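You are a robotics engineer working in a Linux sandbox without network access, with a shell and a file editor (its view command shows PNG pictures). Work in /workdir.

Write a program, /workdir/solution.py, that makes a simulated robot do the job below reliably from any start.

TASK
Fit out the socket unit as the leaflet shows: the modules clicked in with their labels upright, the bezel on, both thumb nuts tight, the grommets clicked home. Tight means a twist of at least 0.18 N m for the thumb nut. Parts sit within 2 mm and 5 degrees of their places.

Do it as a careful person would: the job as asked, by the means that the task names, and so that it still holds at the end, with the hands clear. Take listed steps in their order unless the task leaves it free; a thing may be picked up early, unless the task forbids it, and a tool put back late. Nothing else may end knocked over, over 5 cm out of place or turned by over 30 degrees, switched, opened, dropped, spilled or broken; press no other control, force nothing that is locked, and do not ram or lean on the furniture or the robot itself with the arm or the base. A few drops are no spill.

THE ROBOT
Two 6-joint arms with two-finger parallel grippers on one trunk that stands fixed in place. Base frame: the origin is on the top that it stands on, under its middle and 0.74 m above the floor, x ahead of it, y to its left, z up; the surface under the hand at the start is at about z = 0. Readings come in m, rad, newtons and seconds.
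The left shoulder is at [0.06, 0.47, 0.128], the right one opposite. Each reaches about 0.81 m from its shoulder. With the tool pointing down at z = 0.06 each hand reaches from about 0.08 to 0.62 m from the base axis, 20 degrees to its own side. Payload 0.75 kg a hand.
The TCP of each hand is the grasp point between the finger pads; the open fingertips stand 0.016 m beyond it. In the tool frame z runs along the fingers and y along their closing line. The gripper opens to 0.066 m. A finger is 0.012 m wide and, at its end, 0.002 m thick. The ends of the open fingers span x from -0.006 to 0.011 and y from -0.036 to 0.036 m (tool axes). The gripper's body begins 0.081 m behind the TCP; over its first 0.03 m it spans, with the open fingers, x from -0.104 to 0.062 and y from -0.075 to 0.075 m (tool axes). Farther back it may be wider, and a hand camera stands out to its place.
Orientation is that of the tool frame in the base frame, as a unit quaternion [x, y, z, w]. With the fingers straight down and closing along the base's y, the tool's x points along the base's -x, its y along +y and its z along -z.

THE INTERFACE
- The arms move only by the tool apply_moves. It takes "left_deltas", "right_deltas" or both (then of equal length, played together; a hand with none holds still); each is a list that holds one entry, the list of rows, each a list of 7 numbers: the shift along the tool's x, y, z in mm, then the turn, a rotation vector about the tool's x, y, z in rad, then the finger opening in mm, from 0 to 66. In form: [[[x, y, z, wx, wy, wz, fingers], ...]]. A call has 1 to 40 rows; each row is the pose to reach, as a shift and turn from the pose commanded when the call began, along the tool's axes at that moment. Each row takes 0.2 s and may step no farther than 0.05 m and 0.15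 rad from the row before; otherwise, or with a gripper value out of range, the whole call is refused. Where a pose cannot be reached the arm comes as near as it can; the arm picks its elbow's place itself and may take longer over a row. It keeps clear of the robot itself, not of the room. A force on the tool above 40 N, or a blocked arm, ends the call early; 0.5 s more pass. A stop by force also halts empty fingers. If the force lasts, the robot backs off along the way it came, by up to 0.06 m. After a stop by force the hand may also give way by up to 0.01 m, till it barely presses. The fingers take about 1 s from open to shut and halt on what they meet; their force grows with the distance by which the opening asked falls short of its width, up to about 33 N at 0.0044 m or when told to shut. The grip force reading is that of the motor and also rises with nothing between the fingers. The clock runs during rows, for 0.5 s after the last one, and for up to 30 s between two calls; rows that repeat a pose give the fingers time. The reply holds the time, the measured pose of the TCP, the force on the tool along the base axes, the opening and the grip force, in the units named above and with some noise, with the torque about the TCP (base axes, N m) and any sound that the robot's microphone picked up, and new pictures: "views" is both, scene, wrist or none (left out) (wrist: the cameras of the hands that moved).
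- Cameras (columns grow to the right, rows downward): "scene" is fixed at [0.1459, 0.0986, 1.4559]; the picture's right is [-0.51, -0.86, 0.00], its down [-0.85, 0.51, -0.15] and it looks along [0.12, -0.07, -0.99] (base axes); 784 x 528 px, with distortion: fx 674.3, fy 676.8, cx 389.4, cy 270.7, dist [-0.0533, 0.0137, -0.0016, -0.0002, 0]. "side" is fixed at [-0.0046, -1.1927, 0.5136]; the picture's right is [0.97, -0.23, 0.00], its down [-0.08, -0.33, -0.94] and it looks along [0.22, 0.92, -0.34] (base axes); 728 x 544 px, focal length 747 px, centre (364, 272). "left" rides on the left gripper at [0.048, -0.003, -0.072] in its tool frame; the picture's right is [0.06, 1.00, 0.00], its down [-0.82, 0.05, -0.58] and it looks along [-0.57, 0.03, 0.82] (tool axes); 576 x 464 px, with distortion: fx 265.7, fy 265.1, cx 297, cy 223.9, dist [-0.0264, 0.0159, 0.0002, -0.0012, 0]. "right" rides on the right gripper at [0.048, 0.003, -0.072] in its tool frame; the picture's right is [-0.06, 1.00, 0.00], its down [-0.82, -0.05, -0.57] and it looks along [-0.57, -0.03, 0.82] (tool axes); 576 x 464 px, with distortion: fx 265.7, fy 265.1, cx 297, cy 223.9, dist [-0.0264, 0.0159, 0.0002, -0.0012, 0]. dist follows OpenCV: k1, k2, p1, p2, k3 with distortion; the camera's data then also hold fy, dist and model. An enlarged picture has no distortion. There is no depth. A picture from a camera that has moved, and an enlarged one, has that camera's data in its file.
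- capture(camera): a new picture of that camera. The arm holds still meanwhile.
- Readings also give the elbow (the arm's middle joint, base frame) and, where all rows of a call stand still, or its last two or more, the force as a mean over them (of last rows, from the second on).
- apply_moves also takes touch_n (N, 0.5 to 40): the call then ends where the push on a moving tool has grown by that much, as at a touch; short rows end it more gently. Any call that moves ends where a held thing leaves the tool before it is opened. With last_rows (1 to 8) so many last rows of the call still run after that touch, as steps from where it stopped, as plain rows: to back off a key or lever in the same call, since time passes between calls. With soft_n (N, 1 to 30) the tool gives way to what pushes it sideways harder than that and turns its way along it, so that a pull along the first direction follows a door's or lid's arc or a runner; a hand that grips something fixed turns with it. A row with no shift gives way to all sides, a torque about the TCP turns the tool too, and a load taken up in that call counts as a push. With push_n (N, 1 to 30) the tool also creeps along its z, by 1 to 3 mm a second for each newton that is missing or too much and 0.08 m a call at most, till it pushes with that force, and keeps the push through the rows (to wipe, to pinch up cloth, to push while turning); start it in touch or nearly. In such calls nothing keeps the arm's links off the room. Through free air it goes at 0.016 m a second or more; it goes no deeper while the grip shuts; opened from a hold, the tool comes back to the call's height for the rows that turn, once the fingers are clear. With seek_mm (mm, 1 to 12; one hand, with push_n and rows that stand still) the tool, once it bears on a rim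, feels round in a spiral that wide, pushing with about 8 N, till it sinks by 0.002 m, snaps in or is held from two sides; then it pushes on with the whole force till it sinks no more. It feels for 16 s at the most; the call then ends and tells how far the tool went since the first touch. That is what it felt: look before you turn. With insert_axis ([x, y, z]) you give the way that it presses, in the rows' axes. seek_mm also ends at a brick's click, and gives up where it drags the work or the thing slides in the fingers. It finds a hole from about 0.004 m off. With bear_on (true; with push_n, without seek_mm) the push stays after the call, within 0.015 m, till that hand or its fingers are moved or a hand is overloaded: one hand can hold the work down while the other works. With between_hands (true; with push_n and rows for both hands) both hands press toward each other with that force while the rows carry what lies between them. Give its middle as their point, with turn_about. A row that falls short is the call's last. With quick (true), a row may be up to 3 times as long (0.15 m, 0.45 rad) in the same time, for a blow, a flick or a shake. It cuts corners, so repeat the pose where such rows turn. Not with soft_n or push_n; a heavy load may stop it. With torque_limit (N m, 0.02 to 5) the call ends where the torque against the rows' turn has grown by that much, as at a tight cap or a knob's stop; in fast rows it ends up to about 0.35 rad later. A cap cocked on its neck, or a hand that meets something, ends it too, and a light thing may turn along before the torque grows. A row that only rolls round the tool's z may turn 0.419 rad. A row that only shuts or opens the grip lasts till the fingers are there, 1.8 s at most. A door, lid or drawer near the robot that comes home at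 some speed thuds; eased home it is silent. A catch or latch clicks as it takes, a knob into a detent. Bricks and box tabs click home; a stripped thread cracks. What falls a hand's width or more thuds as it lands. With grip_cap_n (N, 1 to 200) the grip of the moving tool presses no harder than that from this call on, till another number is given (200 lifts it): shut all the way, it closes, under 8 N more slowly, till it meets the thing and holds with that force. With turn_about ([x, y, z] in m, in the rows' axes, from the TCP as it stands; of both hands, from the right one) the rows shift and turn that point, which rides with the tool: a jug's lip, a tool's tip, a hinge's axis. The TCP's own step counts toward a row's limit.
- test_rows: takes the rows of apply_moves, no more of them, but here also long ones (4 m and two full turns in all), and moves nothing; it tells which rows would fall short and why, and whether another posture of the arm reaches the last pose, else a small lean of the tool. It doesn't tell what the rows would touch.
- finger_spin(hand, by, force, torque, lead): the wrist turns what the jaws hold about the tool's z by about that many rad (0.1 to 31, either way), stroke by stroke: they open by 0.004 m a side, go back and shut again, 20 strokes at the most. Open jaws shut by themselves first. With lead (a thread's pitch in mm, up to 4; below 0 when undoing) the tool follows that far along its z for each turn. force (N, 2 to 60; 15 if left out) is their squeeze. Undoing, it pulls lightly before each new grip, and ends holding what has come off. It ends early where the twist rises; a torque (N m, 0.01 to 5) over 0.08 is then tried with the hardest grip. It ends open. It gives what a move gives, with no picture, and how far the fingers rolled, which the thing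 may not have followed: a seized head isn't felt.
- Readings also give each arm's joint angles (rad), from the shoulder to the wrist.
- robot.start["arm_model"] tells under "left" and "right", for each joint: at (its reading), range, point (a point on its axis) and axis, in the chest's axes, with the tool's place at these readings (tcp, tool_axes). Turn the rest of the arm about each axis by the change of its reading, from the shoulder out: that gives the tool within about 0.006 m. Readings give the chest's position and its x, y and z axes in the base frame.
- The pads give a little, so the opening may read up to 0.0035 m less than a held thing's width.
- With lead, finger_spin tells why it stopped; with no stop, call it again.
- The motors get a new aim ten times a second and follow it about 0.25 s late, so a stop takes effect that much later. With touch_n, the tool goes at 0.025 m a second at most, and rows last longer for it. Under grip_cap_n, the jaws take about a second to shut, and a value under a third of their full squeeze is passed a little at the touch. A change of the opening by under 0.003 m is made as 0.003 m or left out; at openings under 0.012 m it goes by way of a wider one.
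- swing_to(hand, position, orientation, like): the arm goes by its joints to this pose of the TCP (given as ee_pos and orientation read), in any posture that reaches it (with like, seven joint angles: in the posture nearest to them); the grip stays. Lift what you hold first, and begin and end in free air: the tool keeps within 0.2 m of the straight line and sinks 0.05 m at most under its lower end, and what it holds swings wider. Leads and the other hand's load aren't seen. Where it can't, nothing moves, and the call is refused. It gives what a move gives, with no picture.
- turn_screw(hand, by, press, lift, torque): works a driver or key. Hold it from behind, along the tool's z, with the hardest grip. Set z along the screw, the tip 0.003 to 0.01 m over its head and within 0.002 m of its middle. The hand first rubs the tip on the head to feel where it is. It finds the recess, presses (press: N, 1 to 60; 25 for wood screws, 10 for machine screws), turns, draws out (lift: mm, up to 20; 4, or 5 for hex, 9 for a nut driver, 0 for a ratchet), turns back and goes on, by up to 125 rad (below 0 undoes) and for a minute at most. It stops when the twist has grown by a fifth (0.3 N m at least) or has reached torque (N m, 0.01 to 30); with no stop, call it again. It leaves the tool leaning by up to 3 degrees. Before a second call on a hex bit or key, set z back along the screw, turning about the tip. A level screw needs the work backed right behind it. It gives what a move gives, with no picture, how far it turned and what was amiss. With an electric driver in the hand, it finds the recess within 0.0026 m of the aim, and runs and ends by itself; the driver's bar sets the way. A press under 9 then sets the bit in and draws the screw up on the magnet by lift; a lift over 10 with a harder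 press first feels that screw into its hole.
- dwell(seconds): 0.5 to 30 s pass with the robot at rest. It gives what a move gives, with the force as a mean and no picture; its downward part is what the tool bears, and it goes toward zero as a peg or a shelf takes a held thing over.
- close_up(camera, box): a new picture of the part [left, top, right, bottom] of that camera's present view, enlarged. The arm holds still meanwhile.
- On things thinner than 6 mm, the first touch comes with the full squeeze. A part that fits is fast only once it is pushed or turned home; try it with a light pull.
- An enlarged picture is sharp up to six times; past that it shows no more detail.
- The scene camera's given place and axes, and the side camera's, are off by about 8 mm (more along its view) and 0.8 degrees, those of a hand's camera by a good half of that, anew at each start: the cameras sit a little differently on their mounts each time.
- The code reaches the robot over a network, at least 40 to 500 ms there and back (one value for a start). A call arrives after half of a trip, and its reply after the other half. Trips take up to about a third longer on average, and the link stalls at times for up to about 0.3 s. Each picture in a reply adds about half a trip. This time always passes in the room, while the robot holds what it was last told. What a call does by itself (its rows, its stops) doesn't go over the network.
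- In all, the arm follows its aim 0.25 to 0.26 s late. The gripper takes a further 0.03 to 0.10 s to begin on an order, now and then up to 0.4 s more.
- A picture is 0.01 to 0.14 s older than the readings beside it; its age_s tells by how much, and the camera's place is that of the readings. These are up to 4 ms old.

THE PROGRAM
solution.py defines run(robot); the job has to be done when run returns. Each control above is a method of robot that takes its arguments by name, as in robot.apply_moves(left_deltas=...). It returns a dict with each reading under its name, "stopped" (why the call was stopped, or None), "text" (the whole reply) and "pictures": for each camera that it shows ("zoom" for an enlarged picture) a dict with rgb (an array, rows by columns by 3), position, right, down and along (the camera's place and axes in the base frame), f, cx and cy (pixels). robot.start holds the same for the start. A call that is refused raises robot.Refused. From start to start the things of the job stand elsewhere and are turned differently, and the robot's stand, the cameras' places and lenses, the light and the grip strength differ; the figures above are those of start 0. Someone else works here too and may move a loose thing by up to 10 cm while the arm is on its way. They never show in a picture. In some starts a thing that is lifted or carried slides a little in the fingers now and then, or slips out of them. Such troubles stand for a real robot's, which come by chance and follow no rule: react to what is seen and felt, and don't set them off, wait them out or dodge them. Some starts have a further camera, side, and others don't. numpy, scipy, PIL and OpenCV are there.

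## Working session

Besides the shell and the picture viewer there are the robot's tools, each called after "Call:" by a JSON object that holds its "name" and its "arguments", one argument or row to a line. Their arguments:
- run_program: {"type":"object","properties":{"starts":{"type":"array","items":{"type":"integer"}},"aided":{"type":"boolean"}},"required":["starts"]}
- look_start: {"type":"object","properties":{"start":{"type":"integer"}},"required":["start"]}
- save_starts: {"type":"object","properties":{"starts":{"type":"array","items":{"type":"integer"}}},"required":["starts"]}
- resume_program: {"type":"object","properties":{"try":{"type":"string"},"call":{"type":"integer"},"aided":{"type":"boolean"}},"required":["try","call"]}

Start 0 reads:
t: 0.0
left_ee_pos: [0.3189, 0.1511, 0.2266]
left_orientation: [0.002, 1.0, 0.006, -0.005]
left_contact_force: [-0.2, 0.5, 1.1]
left_moment: [0.03, 0.0, -0.01]
left_gripper_width: 0.0659
left_grasp_force: 0.1
left_joint angles: [0.888, 0.187, 0.0, 1.335, 0.002, 1.635, 0.885]
left_elbow: [0.132, 0.3811, 0.4121]
right_ee_pos: [0.3425, -0.0833, 0.2257]
right_orientation: [-0.002, 1.0, -0.007, -0.005]
right_contact_force: [0.3, 0.2, -0.5]
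right_moment: [-0.04, -0.03, 0.01]
right_gripper_width: 0.0659
right_grasp_force: 0.1
right_joint angles: [0.939, 0.464, 0.0, 0.92, 0.002, 1.777, 0.934]
right_elbow: [0.1711, -0.3188, 0.3699]
chest position: [0.0001, 0.0002, 0.128]
chest axes: [[1.0, 0.0, 0.0], [0.0, 1.0, 0.0], [0.0, 0.0, 1.0]]
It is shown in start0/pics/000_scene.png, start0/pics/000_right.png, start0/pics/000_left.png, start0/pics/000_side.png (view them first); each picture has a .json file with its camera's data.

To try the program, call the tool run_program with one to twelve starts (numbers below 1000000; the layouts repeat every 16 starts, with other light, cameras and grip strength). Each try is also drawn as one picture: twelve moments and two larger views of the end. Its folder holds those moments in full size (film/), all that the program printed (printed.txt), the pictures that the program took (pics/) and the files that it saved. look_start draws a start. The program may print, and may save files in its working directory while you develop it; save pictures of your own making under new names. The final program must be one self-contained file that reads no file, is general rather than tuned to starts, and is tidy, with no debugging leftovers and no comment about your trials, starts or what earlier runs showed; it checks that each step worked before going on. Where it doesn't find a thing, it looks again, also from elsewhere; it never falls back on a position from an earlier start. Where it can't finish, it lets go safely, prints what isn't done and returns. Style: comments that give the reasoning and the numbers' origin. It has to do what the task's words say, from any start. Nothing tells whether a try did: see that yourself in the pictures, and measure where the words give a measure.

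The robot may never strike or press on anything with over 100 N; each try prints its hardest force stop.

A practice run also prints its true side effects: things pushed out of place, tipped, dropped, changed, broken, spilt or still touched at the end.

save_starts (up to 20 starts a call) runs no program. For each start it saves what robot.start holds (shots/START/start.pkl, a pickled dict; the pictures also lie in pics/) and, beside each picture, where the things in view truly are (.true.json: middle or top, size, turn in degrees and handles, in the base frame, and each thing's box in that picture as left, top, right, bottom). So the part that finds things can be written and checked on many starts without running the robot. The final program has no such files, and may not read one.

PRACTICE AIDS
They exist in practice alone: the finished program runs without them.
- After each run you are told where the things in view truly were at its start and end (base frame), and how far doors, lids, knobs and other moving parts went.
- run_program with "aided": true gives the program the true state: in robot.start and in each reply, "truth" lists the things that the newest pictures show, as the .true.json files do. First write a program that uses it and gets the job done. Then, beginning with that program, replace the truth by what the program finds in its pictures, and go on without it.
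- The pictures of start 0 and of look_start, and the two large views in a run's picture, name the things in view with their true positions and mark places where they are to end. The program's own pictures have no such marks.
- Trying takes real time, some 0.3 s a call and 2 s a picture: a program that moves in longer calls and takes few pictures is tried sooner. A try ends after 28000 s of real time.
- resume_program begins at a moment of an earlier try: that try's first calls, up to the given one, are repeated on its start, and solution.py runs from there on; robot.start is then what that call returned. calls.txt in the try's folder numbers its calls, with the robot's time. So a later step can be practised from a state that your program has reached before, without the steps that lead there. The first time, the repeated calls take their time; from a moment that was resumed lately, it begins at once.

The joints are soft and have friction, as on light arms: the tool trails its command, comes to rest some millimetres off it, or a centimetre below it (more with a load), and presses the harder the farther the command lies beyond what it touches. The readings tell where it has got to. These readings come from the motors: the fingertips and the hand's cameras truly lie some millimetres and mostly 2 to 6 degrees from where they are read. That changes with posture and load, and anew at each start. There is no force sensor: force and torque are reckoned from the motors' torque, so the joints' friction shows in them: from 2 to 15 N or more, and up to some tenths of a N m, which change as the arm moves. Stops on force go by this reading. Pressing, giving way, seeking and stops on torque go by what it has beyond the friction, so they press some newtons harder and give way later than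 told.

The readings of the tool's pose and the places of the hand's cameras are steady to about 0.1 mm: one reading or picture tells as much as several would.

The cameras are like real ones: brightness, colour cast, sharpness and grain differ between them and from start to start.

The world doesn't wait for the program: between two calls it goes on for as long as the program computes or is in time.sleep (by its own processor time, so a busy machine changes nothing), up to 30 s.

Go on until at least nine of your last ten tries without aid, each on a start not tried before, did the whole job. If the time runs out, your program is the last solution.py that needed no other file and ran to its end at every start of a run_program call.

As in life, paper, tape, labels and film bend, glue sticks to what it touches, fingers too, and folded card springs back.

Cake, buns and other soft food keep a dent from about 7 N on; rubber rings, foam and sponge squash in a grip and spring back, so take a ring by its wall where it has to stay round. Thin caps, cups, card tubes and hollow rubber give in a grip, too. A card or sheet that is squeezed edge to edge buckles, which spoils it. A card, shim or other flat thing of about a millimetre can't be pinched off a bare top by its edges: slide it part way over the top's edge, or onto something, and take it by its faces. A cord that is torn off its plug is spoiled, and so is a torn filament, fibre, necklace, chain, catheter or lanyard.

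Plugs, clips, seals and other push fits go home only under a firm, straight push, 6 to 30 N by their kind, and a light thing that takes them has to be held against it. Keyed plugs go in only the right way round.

```bash
cd /workdir; ls -laR . | head -50; nproc; free -g; python3 -c "import cv2, numpy, scipy; print(cv2.__version__, numpy.__version__, scipy.__version__)"; python3 --version
```

```text
.:
total 16
drwxr-xr-x  4 agent agent 4096 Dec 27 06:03 .
drwxr-xr-x 22 root  root  4096 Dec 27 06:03 ..
drwxr-xr-x  2 agent agent 4096 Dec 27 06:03 pics
drwxr-xr-x  3 agent agent 4096 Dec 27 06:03 start0

./pics:
total 8
drwxr-xr-x 2 agent agent 4096 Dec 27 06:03 .
drwxr-xr-x 4 agent agent 4096 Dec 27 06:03 ..

./start0:
total 12
drwxr-xr-x 3 agent agent 4096 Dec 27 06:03 .
drwxr-xr-x 4 agent agent 4096 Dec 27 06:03 ..
drwxr-xr-x 2 agent agent 4096 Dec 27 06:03 pics

./start0/pics:
total 1728
drwxr-xr-x 2 agent agent   4096 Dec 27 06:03 .
drwxr-xr-x 3 agent agent   4096 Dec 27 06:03 ..
-rw-r--r-- 1 agent agent    277 Jan  1  1970 000_left.json
-rw-r--r-- 1 agent agent 364139 Jan  1  1970 000_left.png
-rw-r--r-- 1 agent agent    279 Jan  1  1970 000_right.json
-rw-r--r-- 1 agent agent 315337 Jan  1  1970 000_right.png
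-rw-r--r-- 1 agent agent    279 Jan  1  1970 000_scene.json
-rw-r--r-- 1 agent agent 545236 Jan  1  1970 000_scene.png
-rw-r--r-- 1 agent agent    200 Jan  1  1970 000_side.json
-rw-r--r-- 1 agent agent 514302 Jan  1  1970 000_side.png
2
               total        used        free      shared  buff/cache   available
Mem:               3           0           3           0           0           3
Swap:              0           0           0
4.12.0 2.3.5 1.16.1
Python 3.13.15
```

View /workdir/start0/pics/000_scene.png

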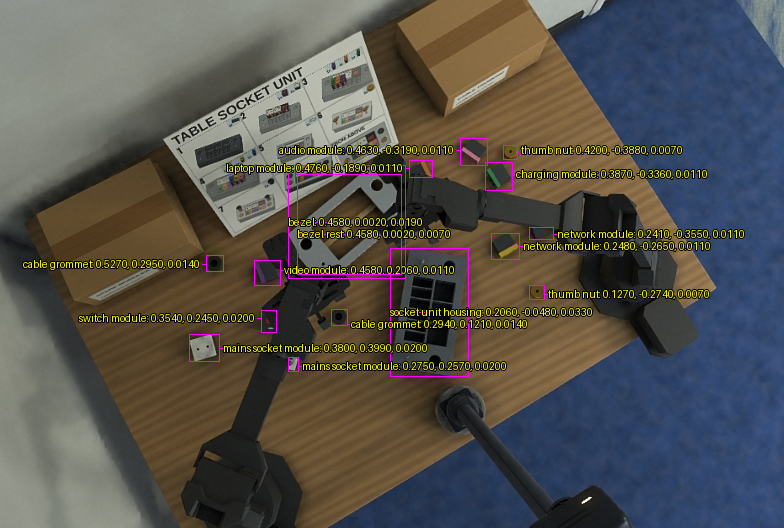

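View /workdir/start0/pics/000_right.png

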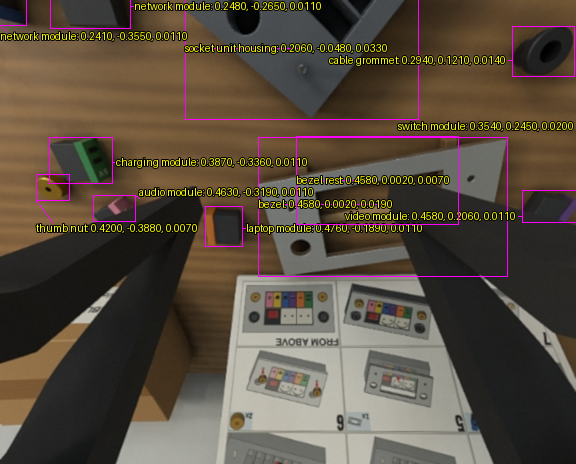

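View /workdir/start0/pics/000_left.png

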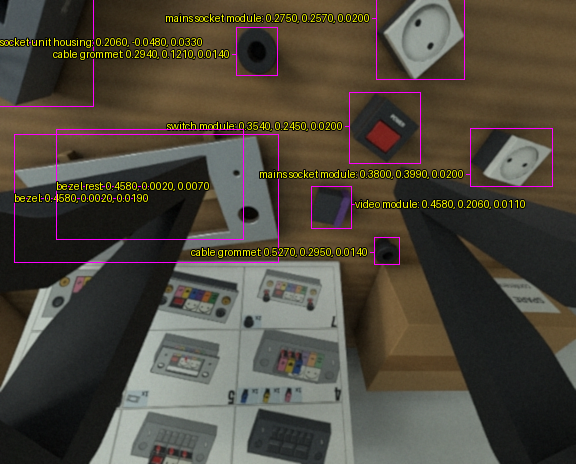

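View /workdir/start0/pics/000_side.png

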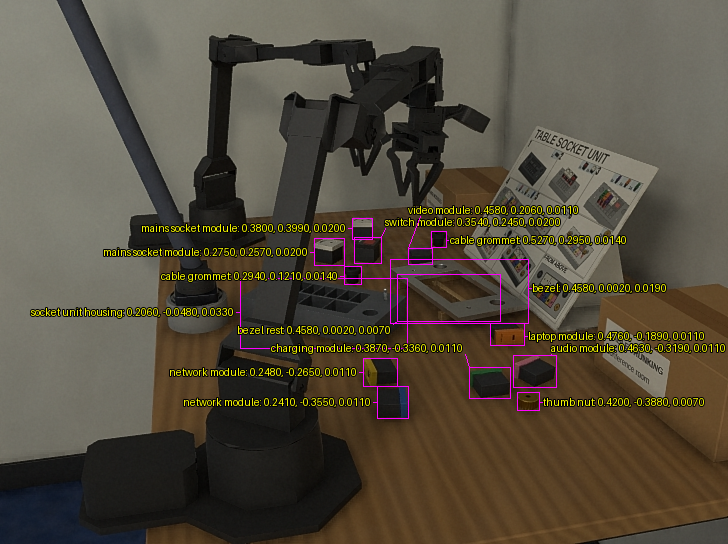

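```bash
cd /workdir; for f in start0/pics/*.json; do echo $f; cat $f; echo; done; pip list 2>/dev/null | head -50; which gcc g++ cc clang
```

```text
start0/pics/000_left.json
{"position": [0.2719, 0.1476, 0.2988], "right": [-0.0575, 0.9983, 0.0118], "down": [0.8226, 0.0407, 0.5671], "along": [0.5657, 0.0423, -0.8235], "f": 265.7, "cx": 297.0, "cy": 223.9, "fy": 265.1, "dist": [-0.0264, 0.0159, 0.0002, -0.0012, 0], "model": "radial", "age_s": 0.043}
start0/pics/000_right.json
{"position": [0.2962, -0.0798, 0.2977], "right": [0.0535, 0.9985, -0.0152], "down": [0.8229, -0.0355, 0.5671], "along": [0.5656, -0.0428, -0.8235], "f": 265.7, "cx": 297.0, "cy": 223.9, "fy": 265.1, "dist": [-0.0264, 0.0159, 0.0002, -0.0012, 0], "model": "radial", "age_s": 0.04}
start0/pics/000_scene.json
{"position": [0.1459, 0.0986, 1.4559], "right": [-0.5127, -0.8586, 0.0], "down": [-0.8495, 0.5072, -0.1453], "along": [0.1247, -0.0745, -0.9894], "f": 674.3, "cx": 389.4, "cy": 270.7, "fy": 676.8, "dist": [-0.0533, 0.0137, -0.0016, -0.0002, 0], "model": "radial", "age_s": 0.034}
start0/pics/000_side.json
{"position": [-0.0046, -1.1927, 0.5136], "right": [0.9729, -0.2313, 0.0], "down": [-0.0783, -0.3294, -0.9409], "along": [0.2177, 0.9154, -0.3386], "f": 747.3, "cx": 364.0, "cy": 272.0, "age_s": 0.023}which: no gcc in (/usr/local/sbin:/usr/local/bin:/usr/sbin:/usr/bin:/sbin:/bin)
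which: no g++ in (/usr/local/sbin:/usr/local/bin:/usr/sbin:/usr/bin:/sbin:/bin)
which: no cc in (/usr/local/sbin:/usr/local/bin:/usr/sbin:/usr/bin:/sbin:/bin)
which: no clang in (/usr/local/sbin:/usr/local/bin:/usr/sbin:/usr/bin:/sbin:/bin)
```

Call:
{"name": "save_starts", "arguments": {
  "starts": [0,1,2,3,4,5,6,7,8,9,10,11,12,13,14,15]
}}

```text
shots/0: start.pkl, pics/000_scene.true.json, pics/000_right.true.json, pics/000_left.true.json, pics/000_side.true.json
shots/1: start.pkl, pics/000_scene.true.json, pics/000_right.true.json, pics/000_left.true.json, pics/000_side.true.json
shots/2: start.pkl, pics/000_scene.true.json, pics/000_right.true.json, pics/000_left.true.json, pics/000_side.true.json
shots/3: start.pkl, pics/000_scene.true.json, pics/000_right.true.json, pics/000_left.true.json, pics/000_side.true.json
shots/4: start.pkl, pics/000_scene.true.json, pics/000_right.true.json, pics/000_left.true.json, pics/000_side.true.json
shots/5: start.pkl, pics/000_scene.true.json, pics/000_right.true.json, pics/000_left.true.json, pics/000_side.true.json
shots/6: start.pkl, pics/000_scene.true.json, pics/000_right.true.json, pics/000_left.true.json, pics/000_side.true.json
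shots/7: start.pkl, pics/000_scene.true.json, pics/000_right.true.json, pics/000_left.true.json, pics/000_side.true.json
shots/8: start.pkl, pics/000_scene.true.json, pics/000_right.true.json, pics/000_left.true.json, pics/000_side.true.json
shots/9: start.pkl, pics/000_scene.true.json, pics/000_right.true.json, pics/000_left.true.json, pics/000_side.true.json
shots/10: start.pkl, pics/000_scene.true.json, pics/000_right.true.json, pics/000_left.true.json, pics/000_side.true.json
shots/11: start.pkl, pics/000_scene.true.json, pics/000_right.true.json, pics/000_left.true.json, pics/000_side.true.json
shots/12: start.pkl, pics/000_scene.true.json, pics/000_right.true.json, pics/000_left.true.json, pics/000_side.true.json
shots/13: start.pkl, pics/000_scene.true.json, pics/000_right.true.json, pics/000_left.true.json, pics/000_side.true.json
shots/14: start.pkl, pics/000_scene.true.json, pics/000_right.true.json, pics/000_left.true.json, pics/000_side.true.json
shots/15: start.pkl, pics/000_scene.true.json, pics/000_right.true.json, pics/000_left.true.json, pics/000_side.true.json
```

```bash
cd /workdir; ls shots/0 shots/0/pics shots/1/pics; cat shots/0/pics/000_scene.true.json; echo; python3 -c "
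import pickle
s=pickle.load(open('shots/0/start.pkl','rb'))
for k,v in s.items():
    if k=='pictures':
        for c,p in v.items(): print(c,{a:(b if a!='rgb' else b.shape) for a,b in p.items()})
    else: print(k, repr(v))
"; python3 -c "
import pkgutil
print([m.name for m in pkgutil.iter_modules() if 'site-packages' in str(m.module_finder)])"
```

```text
shots/0:
pics
start.pkl

shots/0/pics:
000_left.json
000_left.png
000_left.true.json
000_right.json
000_right.png
000_right.true.json
000_scene.json
000_scene.png
000_scene.true.json
000_side.json
000_side.png
000_side.true.json

shots/1/pics:
000_left.json
000_left.png
000_left.true.json
000_right.json
000_right.png
000_right.true.json
000_scene.json
000_scene.png
000_scene.true.json
000_side.json
000_side.png
000_side.true.json
{"time_s": 0.0, "things": [{"name": "socket unit housing", "centre": [0.206, -0.048, 0.033], "size": [0.25, 0.124, 0.065], "yaw": 140.0, "tilt": 0, "foot_top_z": [0.0, 0.065], "box": [390, 248, 468, 376]}, {"name": "bezel", "centre": [0.458, 0.002, 0.019], "size": [0.26, 0.136, 0.009], "yaw": -80.0, "tilt": 0, "foot_top_z": [0.014, 0.023], "box": [288, 165, 405, 278]}, {"name": "mains socket module", "centre": [0.275, 0.257, 0.02], "size": [0.046, 0.045, 0.039], "yaw": -133.0, "tilt": 0, "foot_top_z": [0.0, 0.039], "box": [288, 357, 298, 371]}, {"name": "mains socket module", "centre": [0.38, 0.399, 0.02], "size": [0.046, 0.045, 0.039], "yaw": -104.0, "tilt": 0, "foot_top_z": [0.0, 0.039], "box": [189, 334, 219, 361]}, {"name": "switch module", "centre": [0.354, 0.245, 0.02], "size": [0.046, 0.045, 0.039], "yaw": 59.0, "tilt": 0, "foot_top_z": [0.0, 0.039], "box": [261, 310, 276, 332]}, {"name": "charging module", "centre": [0.387, -0.336, 0.011], "size": [0.022, 0.045, 0.039], "yaw": -89.0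, "tilt": 87, "foot_top_z": [-0.002, 0.023], "box": [485, 162, 512, 190]}, {"name": "laptop module", "centre": [0.476, -0.189, 0.011], "size": [0.022, 0.045, 0.039], "yaw": 85.0, "tilt": 87, "foot_top_z": [-0.002, 0.023], "box": [409, 160, 432, 177]}, {"name": "video module", "centre": [0.458, 0.206, 0.011], "size": [0.022, 0.045, 0.039], "yaw": -99.0, "tilt": 87, "foot_top_z": [-0.002, 0.023], "box": [254, 260, 280, 285]}, {"name": "network module", "centre": [0.241, -0.355, 0.011], "size": [0.022, 0.045, 0.039], "yaw": 166.0, "tilt": 87, "foot_top_z": [-0.002, 0.023], "box": [529, 227, 553, 239]}, {"name": "network module", "centre": [0.248, -0.265, 0.011], "size": [0.022, 0.045, 0.039], "yaw": -1.0, "tilt": 87, "foot_top_z": [-0.002, 0.023], "box": [491, 233, 519, 259]}, {"name": "audio module", "centre": [0.463, -0.319, 0.011], "size": [0.022, 0.045, 0.039], "yaw": -67.0, "tilt": 87, "foot_top_z": [-0.002, 0.023], "box": [460, 138, 487, 165]}, {"name": "thumb nut", "centre": [0.127, -0.274, 0.007], "size": [0.028, 0.028, 0.014], "yaw": 79.0, "tilt": 0, "foot_top_z": [0.0, 0.014], "box": [529, 285, 544, 299]}, {"name": "cable grommet", "centre": [0.527, 0.295, 0.014], "size": [0.034, 0.034, 0.028], "yaw": -19.0, "tilt": 0, "foot_top_z": [0.0, 0.028], "box": [206, 255, 223, 271]}, {"name": "thumb nut", "centre": [0.42, -0.388, 0.007], "size": [0.028, 0.028, 0.014], "yaw": 173.0, "tilt": 0, "foot_top_z": [0.0, 0.014], "box": [503, 145, 517, 159]}, {"name": "cable grommet", "centre": [0.294, 0.121, 0.014], "size": [0.034, 0.034, 0.028], "yaw": 79.0, "tilt": 0, "foot_top_z": [0.0, 0.028], "box": [331, 309, 347, 325]}, {"name": "bezel rest", "centre": [0.458, 0.002, 0.007], "size": [0.172, 0.15, 0.014], "yaw": -80.0, "tilt": 0, "foot_top_z": [0.0, 0.014], "box": [297, 174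, 401, 274]}]}
stopped None
text 't: 0.0\nleft_ee_pos: [0.3189, 0.1511, 0.2266]\nleft_orientation: [0.002, 1.0, 0.006, -0.005]\nleft_contact_force: [-0.2, 0.5, 1.1]\nleft_moment: [0.03, 0.0, -0.01]\nleft_gripper_width: 0.0659\nleft_grasp_force: 0.1\nleft_joint angles: [0.888, 0.187, 0.0, 1.335, 0.002, 1.635, 0.885]\nleft_elbow: [0.132, 0.3811, 0.4121]\nright_ee_pos: [0.3425, -0.0833, 0.2257]\nright_orientation: [-0.002, 1.0, -0.007, -0.005]\nright_contact_force: [0.3, 0.2, -0.5]\nright_moment: [-0.04, -0.03, 0.01]\nright_gripper_width: 0.0659\nright_grasp_force: 0.1\nright_joint angles: [0.939, 0.464, 0.0, 0.92, 0.002, 1.777, 0.934]\nright_elbow: [0.1711, -0.3188, 0.3699]\nchest position: [0.0001, 0.0002, 0.128]\nchest axes: [[1.0, 0.0, 0.0], [0.0, 1.0, 0.0], [0.0, 0.0, 1.0]]'
t 0.0
left_ee_pos [0.3189, 0.1511, 0.2266]
left_orientation [0.002, 1.0, 0.006, -0.005]
left_contact_force [-0.2, 0.5, 1.1]
left_moment [0.03, 0.0, -0.01]
left_gripper_width 0.0659
left_grasp_force 0.1
left_joint angles [0.888, 0.187, 0.0, 1.335, 0.002, 1.635, 0.885]
left_elbow [0.132, 0.3811, 0.4121]
right_ee_pos [0.3425, -0.0833, 0.2257]
right_orientation [-0.002, 1.0, -0.007, -0.005]
right_contact_force [0.3, 0.2, -0.5]
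right_moment [-0.04, -0.03, 0.01]
right_gripper_width 0.0659
right_grasp_force 0.1
right_joint angles [0.939, 0.464, 0.0, 0.92, 0.002, 1.777, 0.934]
right_elbow [0.1711, -0.3188, 0.3699]
chest position [0.0001, 0.0002, 0.128]
chest axes [[1.0, 0.0, 0.0], [0.0, 1.0, 0.0], [0.0, 0.0, 1.0]]
scene {'position': array([0.1459, 0.0986, 1.4559]), 'right': array([-0.5127, -0.8586,  0.    ]), 'down': array([-0.8495,  0.5072, -0.1453]), 'along': array([ 0.1247, -0.0745, -0.9894]), 'f': 674.3, 'cx': 389.4, 'cy': 270.7, 'fy': 676.8, 'dist': array([-0.0533,  0.0137, -0.0016, -0.0002,  0.    ]), 'model': 'radial', 'age_s': 0.034, 'rgb': (528, 784, 3)}
right {'position': array([ 0.2962, -0.0798,  0.2977]), 'right': array([ 0.0535,  0.9985, -0.0152]), 'down': array([ 0.8229, -0.0355,  0.5671]), 'along': array([ 0.5656, -0.0428, -0.8235]), 'f': 265.7, 'cx': 297.0, 'cy': 223.9, 'fy': 265.1, 'dist': array([-0.0264,  0.0159,  0.0002, -0.0012,  0.    ]), 'model': 'radial', 'age_s': 0.04, 'rgb': (464, 576, 3)}
left {'position': array([0.2719, 0.1476, 0.2988]), 'right': array([-0.0575,  0.9983,  0.0118]), 'down': array([0.8226, 0.0407, 0.5671]), 'along': array([ 0.5657,  0.0423, -0.8235]), 'f': 265.7, 'cx': 297.0, 'cy': 223.9, 'fy': 265.1, 'dist': array([-0.0264,  0.0159,  0.0002, -0.0012,  0.    ]), 'model': 'radial', 'age_s': 0.043, 'rgb': (464, 576, 3)}
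side {'position': array([-0.0046, -1.1927,  0.5136]), 'right': array([ 0.9729, -0.2313,  0.    ]), 'down': array([-0.0783, -0.3294, -0.9409]), 'along': array([ 0.2177,  0.9154, -0.3386]), 'f': 747.3, 'cx': 364.0, 'cy': 272.0, 'age_s': 0.023, 'rgb': (544, 728, 3)}
arm_model {'left': {'at': [0.88872, 0.18692, 0.0, 1.33483, 0.00122, 1.63607, 0.88401], 'range': [[-3.05433, 3.05433], [-1.81514, 1.22173], [0.0, 0.0], [0.03491, 3.10669], [-3.05433, 3.05433], [-1.8326, 2.19911], [-3.05433, 3.05433]], 'point': [[0.06, 0.47, -0.048], [0.06, 0.47, 0.0], [0.06, 0.47, 0.0], [0.132, 0.3813, 0.2837], [0.258, 0.2262, 0.2936], [0.3209, 0.1487, 0.2985], [0.3198, 0.1499, 0.1938]], 'axis': [[0.0, 0.0, -1.0], [0.7763, 0.6304, 0.0], [0.0, 0.0, 0.0], [0.7763, 0.6304, 0.0], [-0.6297, 0.7753, -0.0491], [0.7763, 0.6304, -0.0012], [0.0111, -0.0118, 0.9999]], 'slides': [False, False, False, False, False, False, False], 'tcp': [0.3188, 0.1511, 0.0988], 'tool_axes': [[-0.9999, 0.0039, 0.0104], [0.004, 0.9999, 0.0117], [-0.0103, 0.0117, -0.9999]]}, 'right': {'at': [0.93951, 0.46461, 0.0, 0.91926, 0.00105, 1.77605, 0.93445], 'range': [[-3.05433, 3.05433], [-1.81514, 1.22173], [0.0, 0.0], [0.03491, 3.10669], [-3.05433, 3.05433], [-1.8326, 2.19911], [-3.05433, 3.05433]], 'point': [[0.06, -0.47, -0.048], [0.06, -0.47, 0.0], [0.06, -0.47, 0.0], [0.1708, -0.3185, 0.2416], [0.2867, -0.1599, 0.2787], [0.3447, -0.0806, 0.2973], [0.3435, -0.0821, 0.1926]], 'axis': [[0.0, 0.0, 1.0], [-0.8072, 0.5902, 0.0], [0.0, 0.0, 0.0], [-0.8072, 0.5902, 0.0], [0.5799, 0.7932, 0.1859], [-0.8074, 0.5901, 0.0011], [-0.0116, -0.0141, -0.9998]], 'slides': [False, False, False, False, False, False, False], 'tcp': [0.3425, -0.0834, 0.0976], 'tool_axes': [[-0.9999, -0.0044, 0.0109], [-0.0045, 0.9999, -0.014], [-0.0108, -0.0141, -0.9998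]]}}
['OpenGL', 'PIL', 'absl', 'etils', 'fsspec', 'glfw', 'importlib_resources', 'mujoco', 'numpy', 'scipy', 'typing_extensions', 'zipp']
```

```bash
cd /workdir; mkdir -p tmp; cat > tools_mont.py <<'E'
import sys, numpy as np, cv2
def mont(paths, cols, out, scale=1.0):
    ims=[cv2.imread(p) if isinstance(p,str) else p for p in paths]
    ims=[cv2.resize(i,None,fx=scale,fy=scale,interpolation=cv2.INTER_AREA if scale<1 else cv2.INTER_CUBIC) for i in ims]
    h=max(i.shape[0] for i in ims); w=max(i.shape[1] for i in ims)
    rows=(len(ims)+cols-1)//cols
    M=np.zeros((rows*h,cols*w,3),np.uint8)
    for k,i in enumerate(ims):
        M[(k//cols)*h:(k//cols)*h+i.shape[0],(k%cols)*w:(k%cols)*w+i.shape[1]]=i
    cv2.imwrite(out,M)
if __name__=='__main__':
    mont(sys.argv[4:],int(sys.argv[2]),sys.argv[1],float(sys.argv[3]))
E
python3 tools_mont.py tmp/m1.png 2 1 shots/{0,1,2,3}/pics/000_scene.png
python3 tools_mont.py tmp/m2.png 3 0.8 shots/{4,5,6,7,8,9}/pics/000_scene.png
python3 tools_mont.py tmp/m3.png 3 0.8 shots/{10,11,12,13,14,15}/pics/000_scene.png
ls shots/*/pics/000_side.png | wc -l
```

```text
16
```

View /workdir/tmp/m1.png

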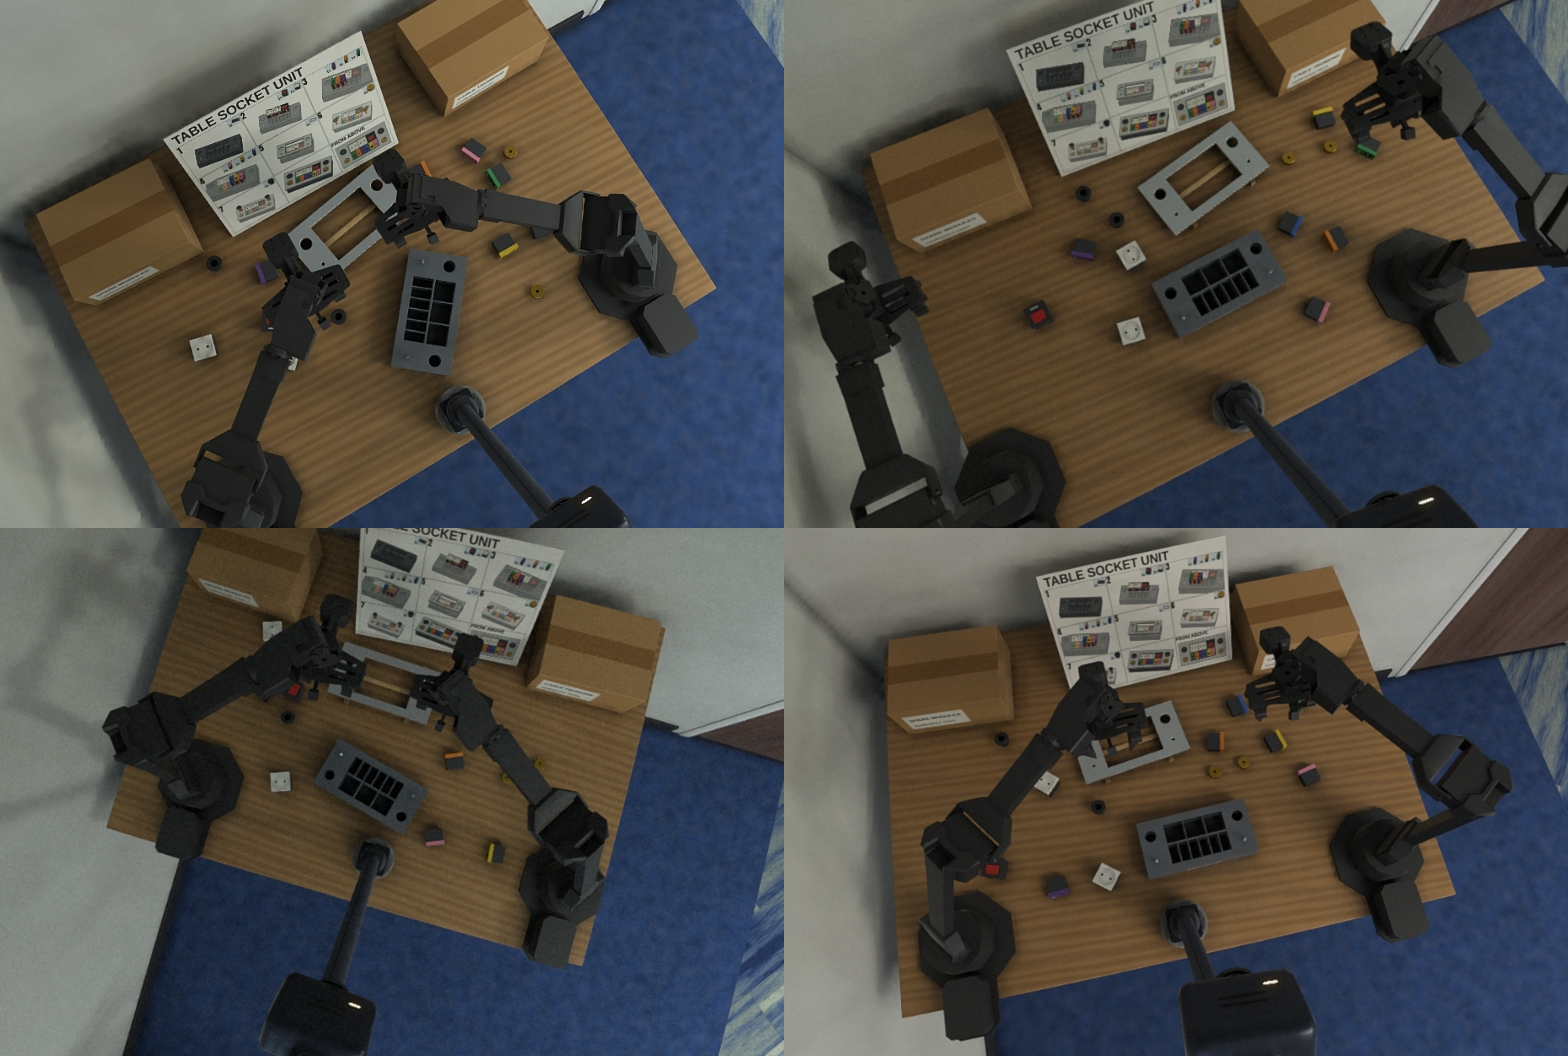

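View /workdir/tmp/m2.png

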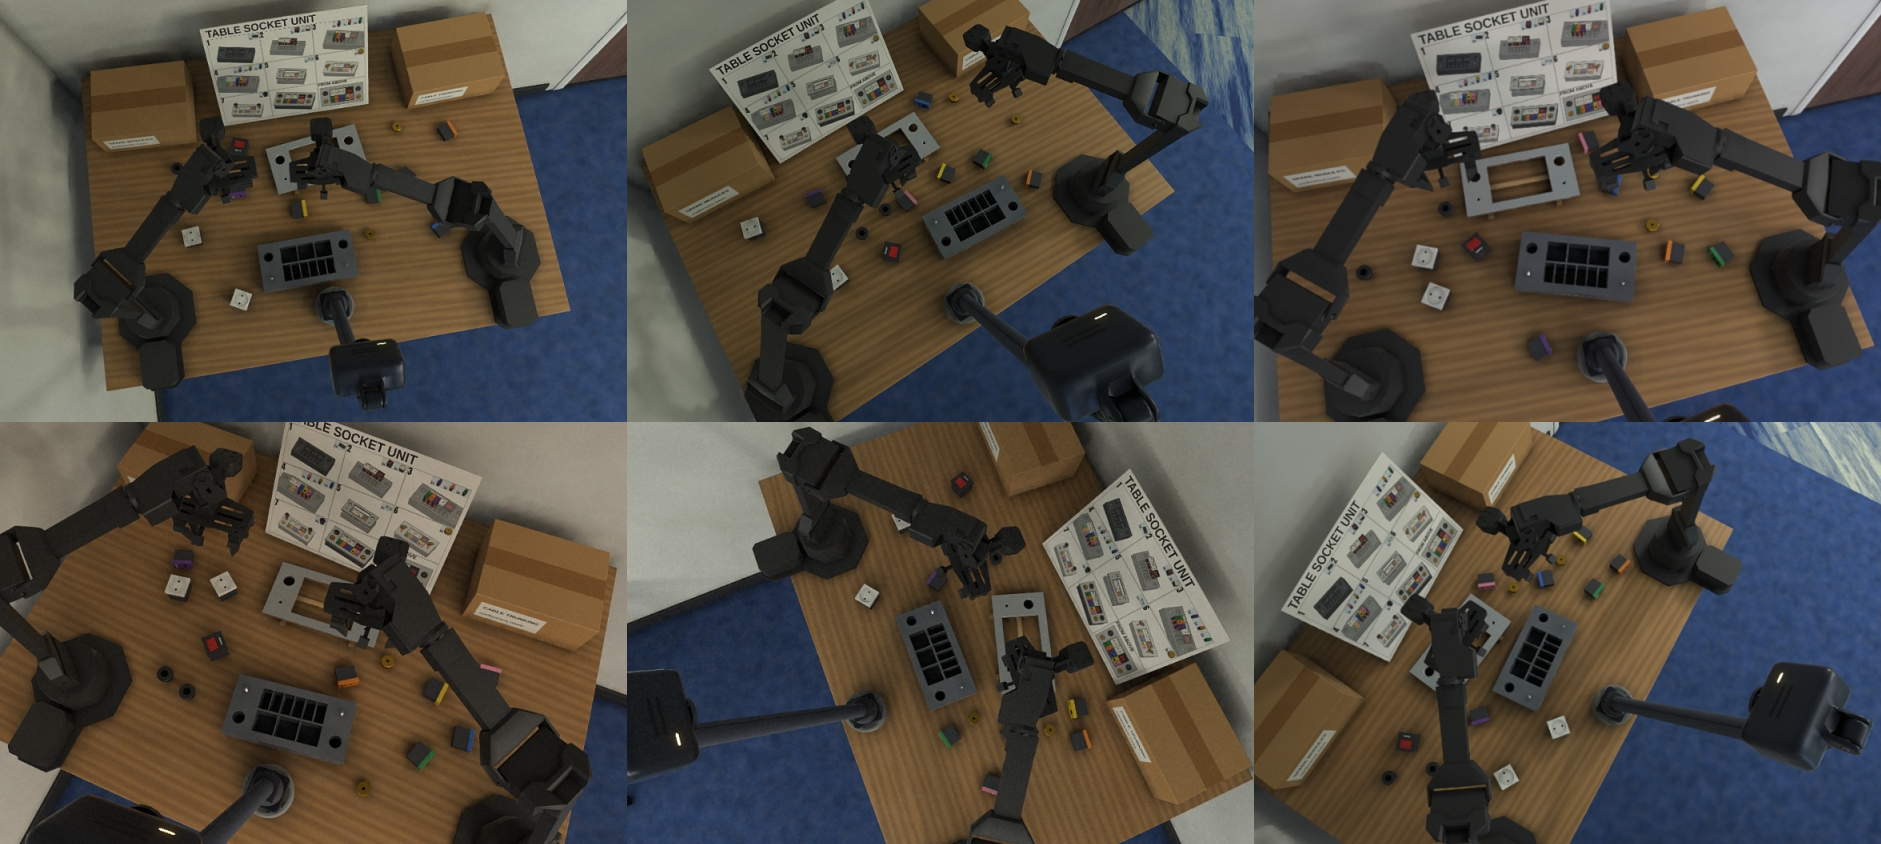

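View /workdir/tmp/m3.png

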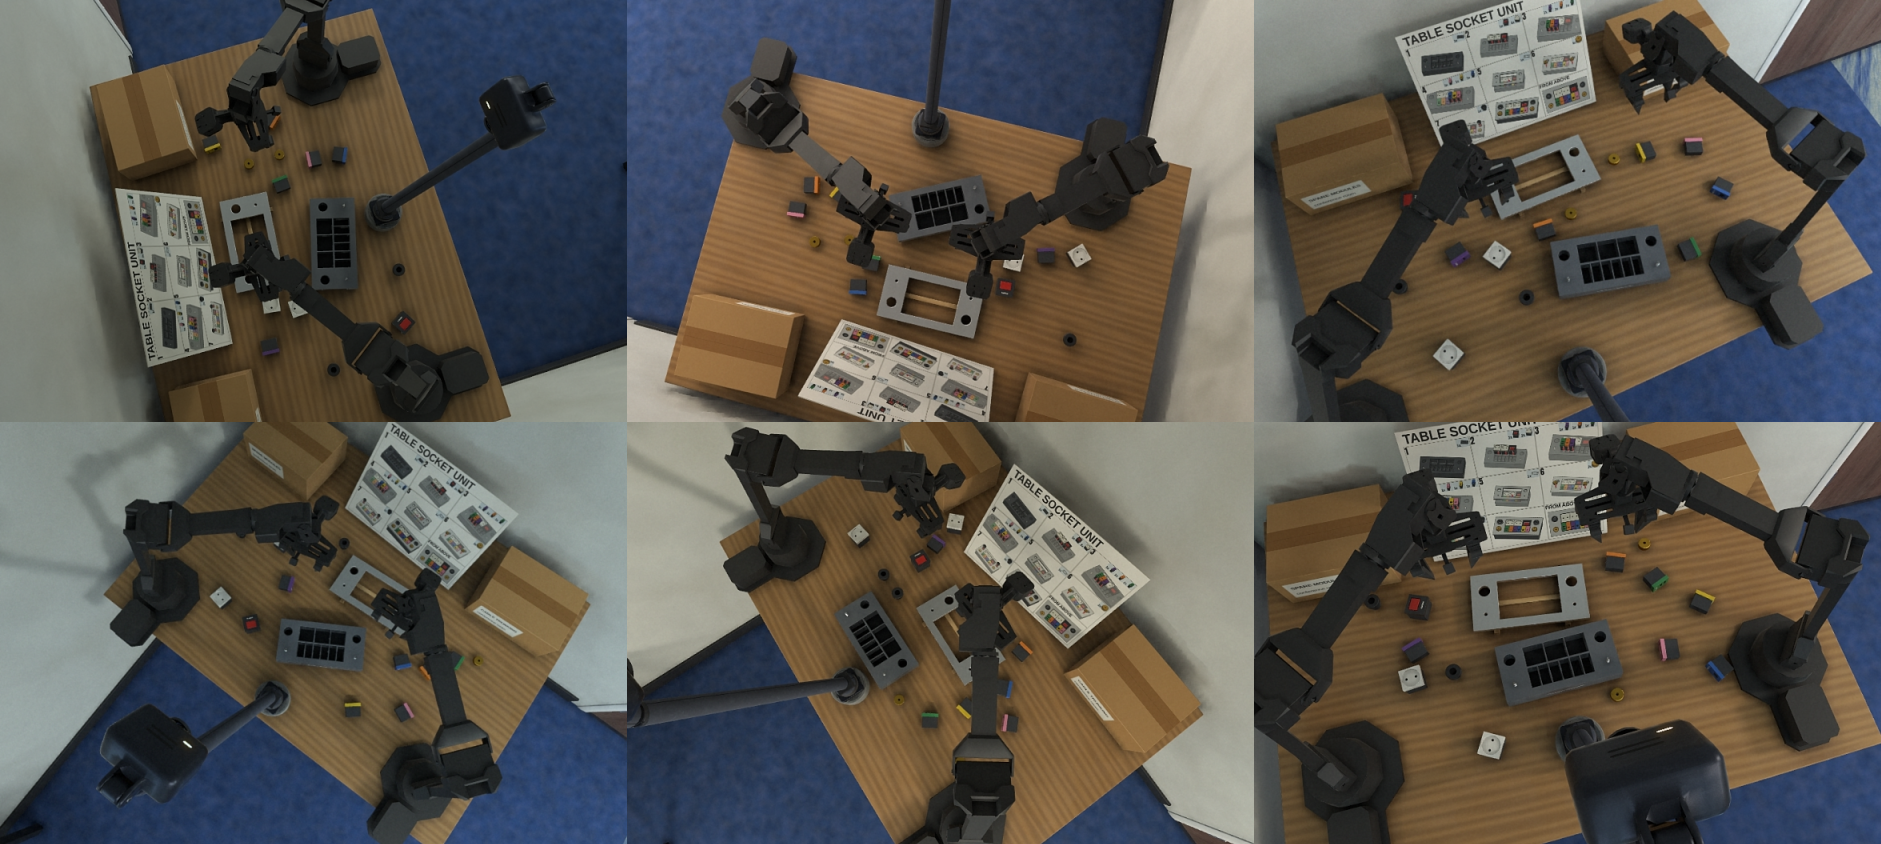

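```bash
cd /workdir; python3 -c "
import json,glob,pickle
for s in range(16):
    T={}
    for f in glob.glob(f'shots/{s}/pics/*.true.json'):
        for t in json.load(open(f))['things']:
            T[(t['name'],tuple(t['centre']))]=t
    st=pickle.load(open(f'shots/{s}/start.pkl','rb'))
    print(s, 'L',st['left_ee_pos'],'R',st['right_ee_pos'], st['chest position'], st['arm_model']['left']['point'][1], 'cam',st['pictures']['scene']['position'], round(st['pictures']['scene']['f']))
    print('   ','; '.join(f\"{k[0].replace(' module','').replace('socket unit ','').replace('cable ','').replace(' socket','').replace('thumb ','')} {k[1][0]*1000:.0f},{k[1][1]*1000:.0f},{t['yaw']:.0f}\"+(f\"/{t['tilt']}\" if t['tilt'] not in (0,87) else '') for k,t in sorted(T.items())))
"
cat > solution.py <<'E'
import numpy as np
def run(robot):
    for h,s in (('left',1),('right',-1)):
        try:
            robot.swing_to(hand=h, position=[0.15, s*0.66, 0.25], orientation=[0,1,0,0])
        except robot.Refused as e:
            print('refused', e)
    r=robot.capture(camera='scene')
    print(r['text'])
    p=r['pictures']['scene']
    def proj(p,X):
        d=np.array(X)-p['position']; z=d@p['along']
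        return p['cx']+p['f']*(d@p['right'])/z, p['cy']+p['f']*(d@p['down'])/z
    for X,w in (([0.64,0,0.12],130),([0.6,0.1,0.08],60),([0.6,-0.1,0.08],60),([0.68,0.1,0.18],60),([0.68,-0.1,0.18],60),([0.206,-0.048,0.06],70),([0.458,0,0.02],75),([0.43,-0.33,0.01],55),([0.33,0.25,0.02],55)):
        u,v=proj(p,X)
        r=robot.close_up(camera='scene',box=[int(u-w),int(v-w),int(u+w),int(v+w)])
        print({k:(v if k!='rgb' else v.shape) for k,v in r['pictures']['zoom'].items()})
    print(r['text'])
    r=robot.close_up(camera='side',box=[460,110,670,330])
    r=robot.close_up(camera='side',box=[230,240,420,360])
    r=robot.close_up(camera='side',box=[380,240,560,360])
    r=robot.close_up(camera='side',box=[340,310,570,440])
E
```

```text
0 L [0.3189, 0.1511, 0.2266] R [0.3425, -0.0833, 0.2257] [0.0001, 0.0002, 0.128] [0.06, 0.47, 0.0] cam [0.1459 0.0986 1.4559] 674
    audio 463,-319,-67; bezel 458,2,-80; bezel rest 458,2,-80; grommet 294,121,79; grommet 527,295,-19; charging 387,-336,-89; laptop 476,-189,85; mains 275,257,-133; mains 380,399,-104; network 241,-355,166; network 248,-265,-1; housing 206,-48,140; switch 354,245,59; nut 127,-274,79; nut 420,-388,173; video 458,206,-99
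1 L [0.3952, 0.47, 0.2032] R [0.2999, -0.368, 0.3404] [-0.0, -0.0001, 0.128] [0.06, 0.47, 0.0] cam [0.0724 0.1053 1.1472] 553
    audio 98,-239,37; bezel 460,-160,-79; grommet 454,52,45; grommet 541,91,140; charging 366,-526,-54; laptop 213,-351,-91; mains 225,126,81; mains 368,58,4; module carton 675,330,-93; network 285,-279,37; network 470,-470,169; housing 235,-80,-88; switch 340,282,-88; nut 404,-449,90; nut 421,-351,-179; video 431,142,-37
2 L [0.3105, 0.1693, 0.2887] R [0.3444, -0.0758, 0.2259] [-0.0001, 0.0001, 0.128] [0.06, 0.47, 0.0] cam [ 0.0859 -0.0112  1.118 ] 452
    audio 89,-130,22; bezel 424,91,-93; bezel rest 424,91,-93; grommet 273,300,-32; grommet 493,284,-70; charging 368,-133,59; laptop 283,-128,-156; mains 115,269,-70; mains 470,398,-162; network 91,-287,-86; network 368,-232,144; housing 164,53,76; switch 343,307,-9; nut 281,-266,41; nut 337,-336,-133; video 323,383,155
3 L [0.3455, 0.0698, 0.2264] R [0.3561, -0.2645, 0.2279] [-0.0, -0.0, 0.1281] [0.06, 0.47, 0.0] cam [-0.0493  0.0385  1.1024] 494
    audio 273,-367,-167; bezel 443,35,-82; bezel rest 443,35,-82; grommet 295,135,7; grommet 511,336,-96; charging 472,-408,-67; laptop 402,-168,78; mains 133,144,52; mains 377,245,48; network 374,-310,103; network 485,-242,99; housing 176,-69,-88; switch 204,386,-108; nut 328,-148,-82; nut 337,-222,-56; video 136,256,6
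4 L [0.2892, 0.2042, 0.3046] R [0.2875, -0.0233, 0.2256] [-0.0001, -0.0001, 0.128] [0.06, 0.47, 0.0] cam [-0.0589  0.0559  1.4513] 674
    audio 318,-259,-51; bezel 406,-23,-83; bezel rest 406,-23,-83; grommet 366,269,-97; grommet 443,365,-153; charging 280,-159,87; laptop 428,-401,109; mains 56,238,152; mains 244,346,-175; network 159,-325,-152; network 273,49,90; housing 128,50,-90; switch 474,185,71; nut 175,-131,-161; nut 466,-264,-158; video 358,208,-2
5 L [0.2879, 0.019, 0.226] R [0.3412, -0.3168, 0.2285] [-0.0001, 0.0002, 0.1279] [0.06, 0.47, 0.0] cam [-0.0276  0.093   1.0542] 502
    audio 309,-21,100; bezel 456,-51,-89; bezel rest 456,-51,-89; grommet 294,125,-3; grommet 316,39,52; charging 301,-266,26; laptop 174,-351,-137; mains 227,238,-173; mains 462,365,78; network 318,-156,-144; network 550,-228,-53; housing 171,-148,85; switch 207,84,-44; nut 352,-420,-24; nut 510,-307,-19; video 451,183,171
6 L [0.363, 0.2054, 0.2272] R [0.2654, -0.1126, 0.2818] [0.0, 0.0001, 0.1279] [0.06, 0.47, 0.0] cam [-0.0432  0.0726  1.0473] 602
    audio 490,-99,-84; bezel 428,84,-92; bezel rest 428,84,-92; grommet 290,459,29; grommet 395,261,-150; charging 149,-316,-72; laptop 177,-215,-115; mains 200,310,-123; mains 291,321,-24; network 310,-326,-142; network 369,-122,61; housing 195,4,-109; switch 289,209,120; nut 251,-186,72; nut 375,-225,137; video 48,119,104
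7 L [0.3462, 0.234, 0.2625] R [0.2763, -0.0828, 0.2737] [0.0, -0.0, 0.1281] [0.06, 0.47, 0.0] cam [-0.0607 -0.1202  1.0444] 633
    audio 393,-344,-175; bezel 421,40,-87; bezel rest 421,40,-87; grommet 120,238,-99; grommet 137,300,142; charging 177,-257,67; laptop 279,-59,34; mains 332,368,9; mains 374,273,-129; network 242,-328,96; network 319,-246,81; housing 147,15,97; switch 235,227,-135; nut 74,-171,62; nut 344,-131,-105; video 410,399,19
8 L [0.3122, 0.1632, 0.2272] R [0.3389, -0.0948, 0.2257] [-0.0001, 0.0, 0.1282] [0.06, 0.47, 0.0] cam [ 0.151  -0.107   1.0983] 547
    audio 219,-279,49; bezel 428,10,-108; bezel rest 428,10,-108; grommet 391,253,-62; grommet 455,245,-6; charging 167,-133,12; laptop 461,-266,173; mains 105,273,-143; mains 267,436,3; network 312,-183,109; network 490,-192,-14; housing 210,65,89; switch 457,479,-73; nut 239,-116,-133; nut 403,-214,36; video 289,249,-57
9 L [0.3433, 0.0787, 0.2245] R [0.314, -0.1597, 0.2264] [-0.0001, 0.0, 0.1281] [0.06, 0.47, 0.0] cam [0.0866 0.1304 1.12  ] 531
    audio 461,-126,-52; bezel 419,64,-95; bezel rest 419,64,-95; grommet 311,358,-151; grommet 394,432,56; charging 194,-255,-8; laptop 166,-353,-12; mains 93,117,50; mains 144,283,150; network 300,-380,-101; network 322,-213,-137; housing 232,-9,-85; switch 401,336,-158; nut 313,-283,155; nut 387,-147,77; video 282,191,-44
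10 L [0.3414, 0.0876, 0.2249] R [0.2784, -0.2186, 0.326] [0.0001, 0.0002, 0.1279] [0.06, 0.47, 0.0] cam [0.2511 0.2    1.4253] 638
    audio 142,-207,176; bezel 374,-25,-94; bezel rest 374,-25,-94; grommet 6,164,-65; grommet 254,368,-127; charging 251,-162,95; laptop 229,-357,-46; mains 299,184,-177; mains 367,155,-97; network 66,-198,-25; network 415,-335,-84; housing 159,45,-105; switch 39,303,-149; nut 233,-249,-61; nut 325,-247,79; video 403,263,-93
11 L [0.294, 0.1964, 0.2723] R [0.2858, -0.0423, 0.2634] [-0.0, -0.0, 0.1281] [0.06, 0.47, 0.0] cam [0.3976 0.121  1.4496] 674
    audio 301,-296,-174; bezel 450,112,-89; bezel rest 450,112,-89; grommet 461,487,3; charging 390,-66,3; laptop 228,-275,-77; leaflet 663,98,-94; mains 243,462,-137; mains 298,297,-91; network 233,-192,64; network 460,-83,-168; housing 209,77,-64; switch 370,291,-86; nut 346,-137,87; nut 373,-227,-98; video 261,380,15
12 L [0.3458, 0.0676, 0.2257] R [0.4286, -0.3351, 0.2278] [-0.0, -0.0, 0.1278] [0.06, 0.47, 0.0] cam [-0.0223  0.0574  1.0275] 566
    audio 387,-479,159; bezel 456,-90,-89; bezel rest 456,-90,-89; grommet 190,49,-48; grommet 322,303,84; charging 151,-338,88; laptop 325,-47,176; mains 139,244,-151; mains 304,76,-57; network 259,-490,-52; network 422,-360,-94; housing 194,-152,-103; switch 509,221,163; nut 340,-120,-96; nut 433,-277,-117; video 349,161,13
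13 L [0.3281, 0.1283, 0.2264] R [0.321, -0.1479, 0.227] [-0.0, 0.0001, 0.128] [0.06, 0.47, 0.0] cam [ 0.0236 -0.1111  1.1168] 480
    audio 194,-327,155; bezel 434,-63,-87; bezel rest 434,-63,-87; grommet 346,398,112; grommet 510,115,3; charging 411,-364,91; laptop 340,-317,-16; mains 142,308,79; mains 398,272,-3; network 112,-204,-141; network 313,-239,49; housing 207,-19,-60; switch 135,185,-40; nut 453,-423,97; nut 458,-236,123; video 300,182,112
14 L [0.3668, 0.1986, 0.2268] R [0.3372, -0.099, 0.2262] [0.0001, 0.0001, 0.1281] [0.06, 0.47, 0.0] cam [ 0.1508 -0.2101  1.0264] 450
    audio 307,-328,-43; bezel 336,-47,-92; bezel rest 336,-47,-92; grommet 251,226,-101; grommet 253,154,-54; charging 131,-199,-126; laptop 453,-187,-170; mains 255,374,8; mains 520,244,-46; network 235,-227,13; network 350,-241,132; housing 129,70,-90; switch 364,201,-3; nut 92,-105,-128; nut 138,-335,-106; video 435,225,-162
15 L [0.3177, 0.1537, 0.276] R [0.3173, -0.1543, 0.2574] [-0.0001, -0.0, 0.128] [0.06, 0.47, 0.0] cam [-0.1213  0.0519  1.0301] 610
    audio 144,-243,-100; bezel 343,25,-98; bezel rest 343,25,-98; grommet 213,223,-112; grommet 424,373,114; charging 314,-268,22; laptop 380,-191,157; mains 38,175,151; mains 219,311,94; network 76,-337,-69; network 231,-352,138; housing 175,0,-90; switch 382,273,157; nut 78,-104,-76; nut 410,-273,-17; video 286,297,-161
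```

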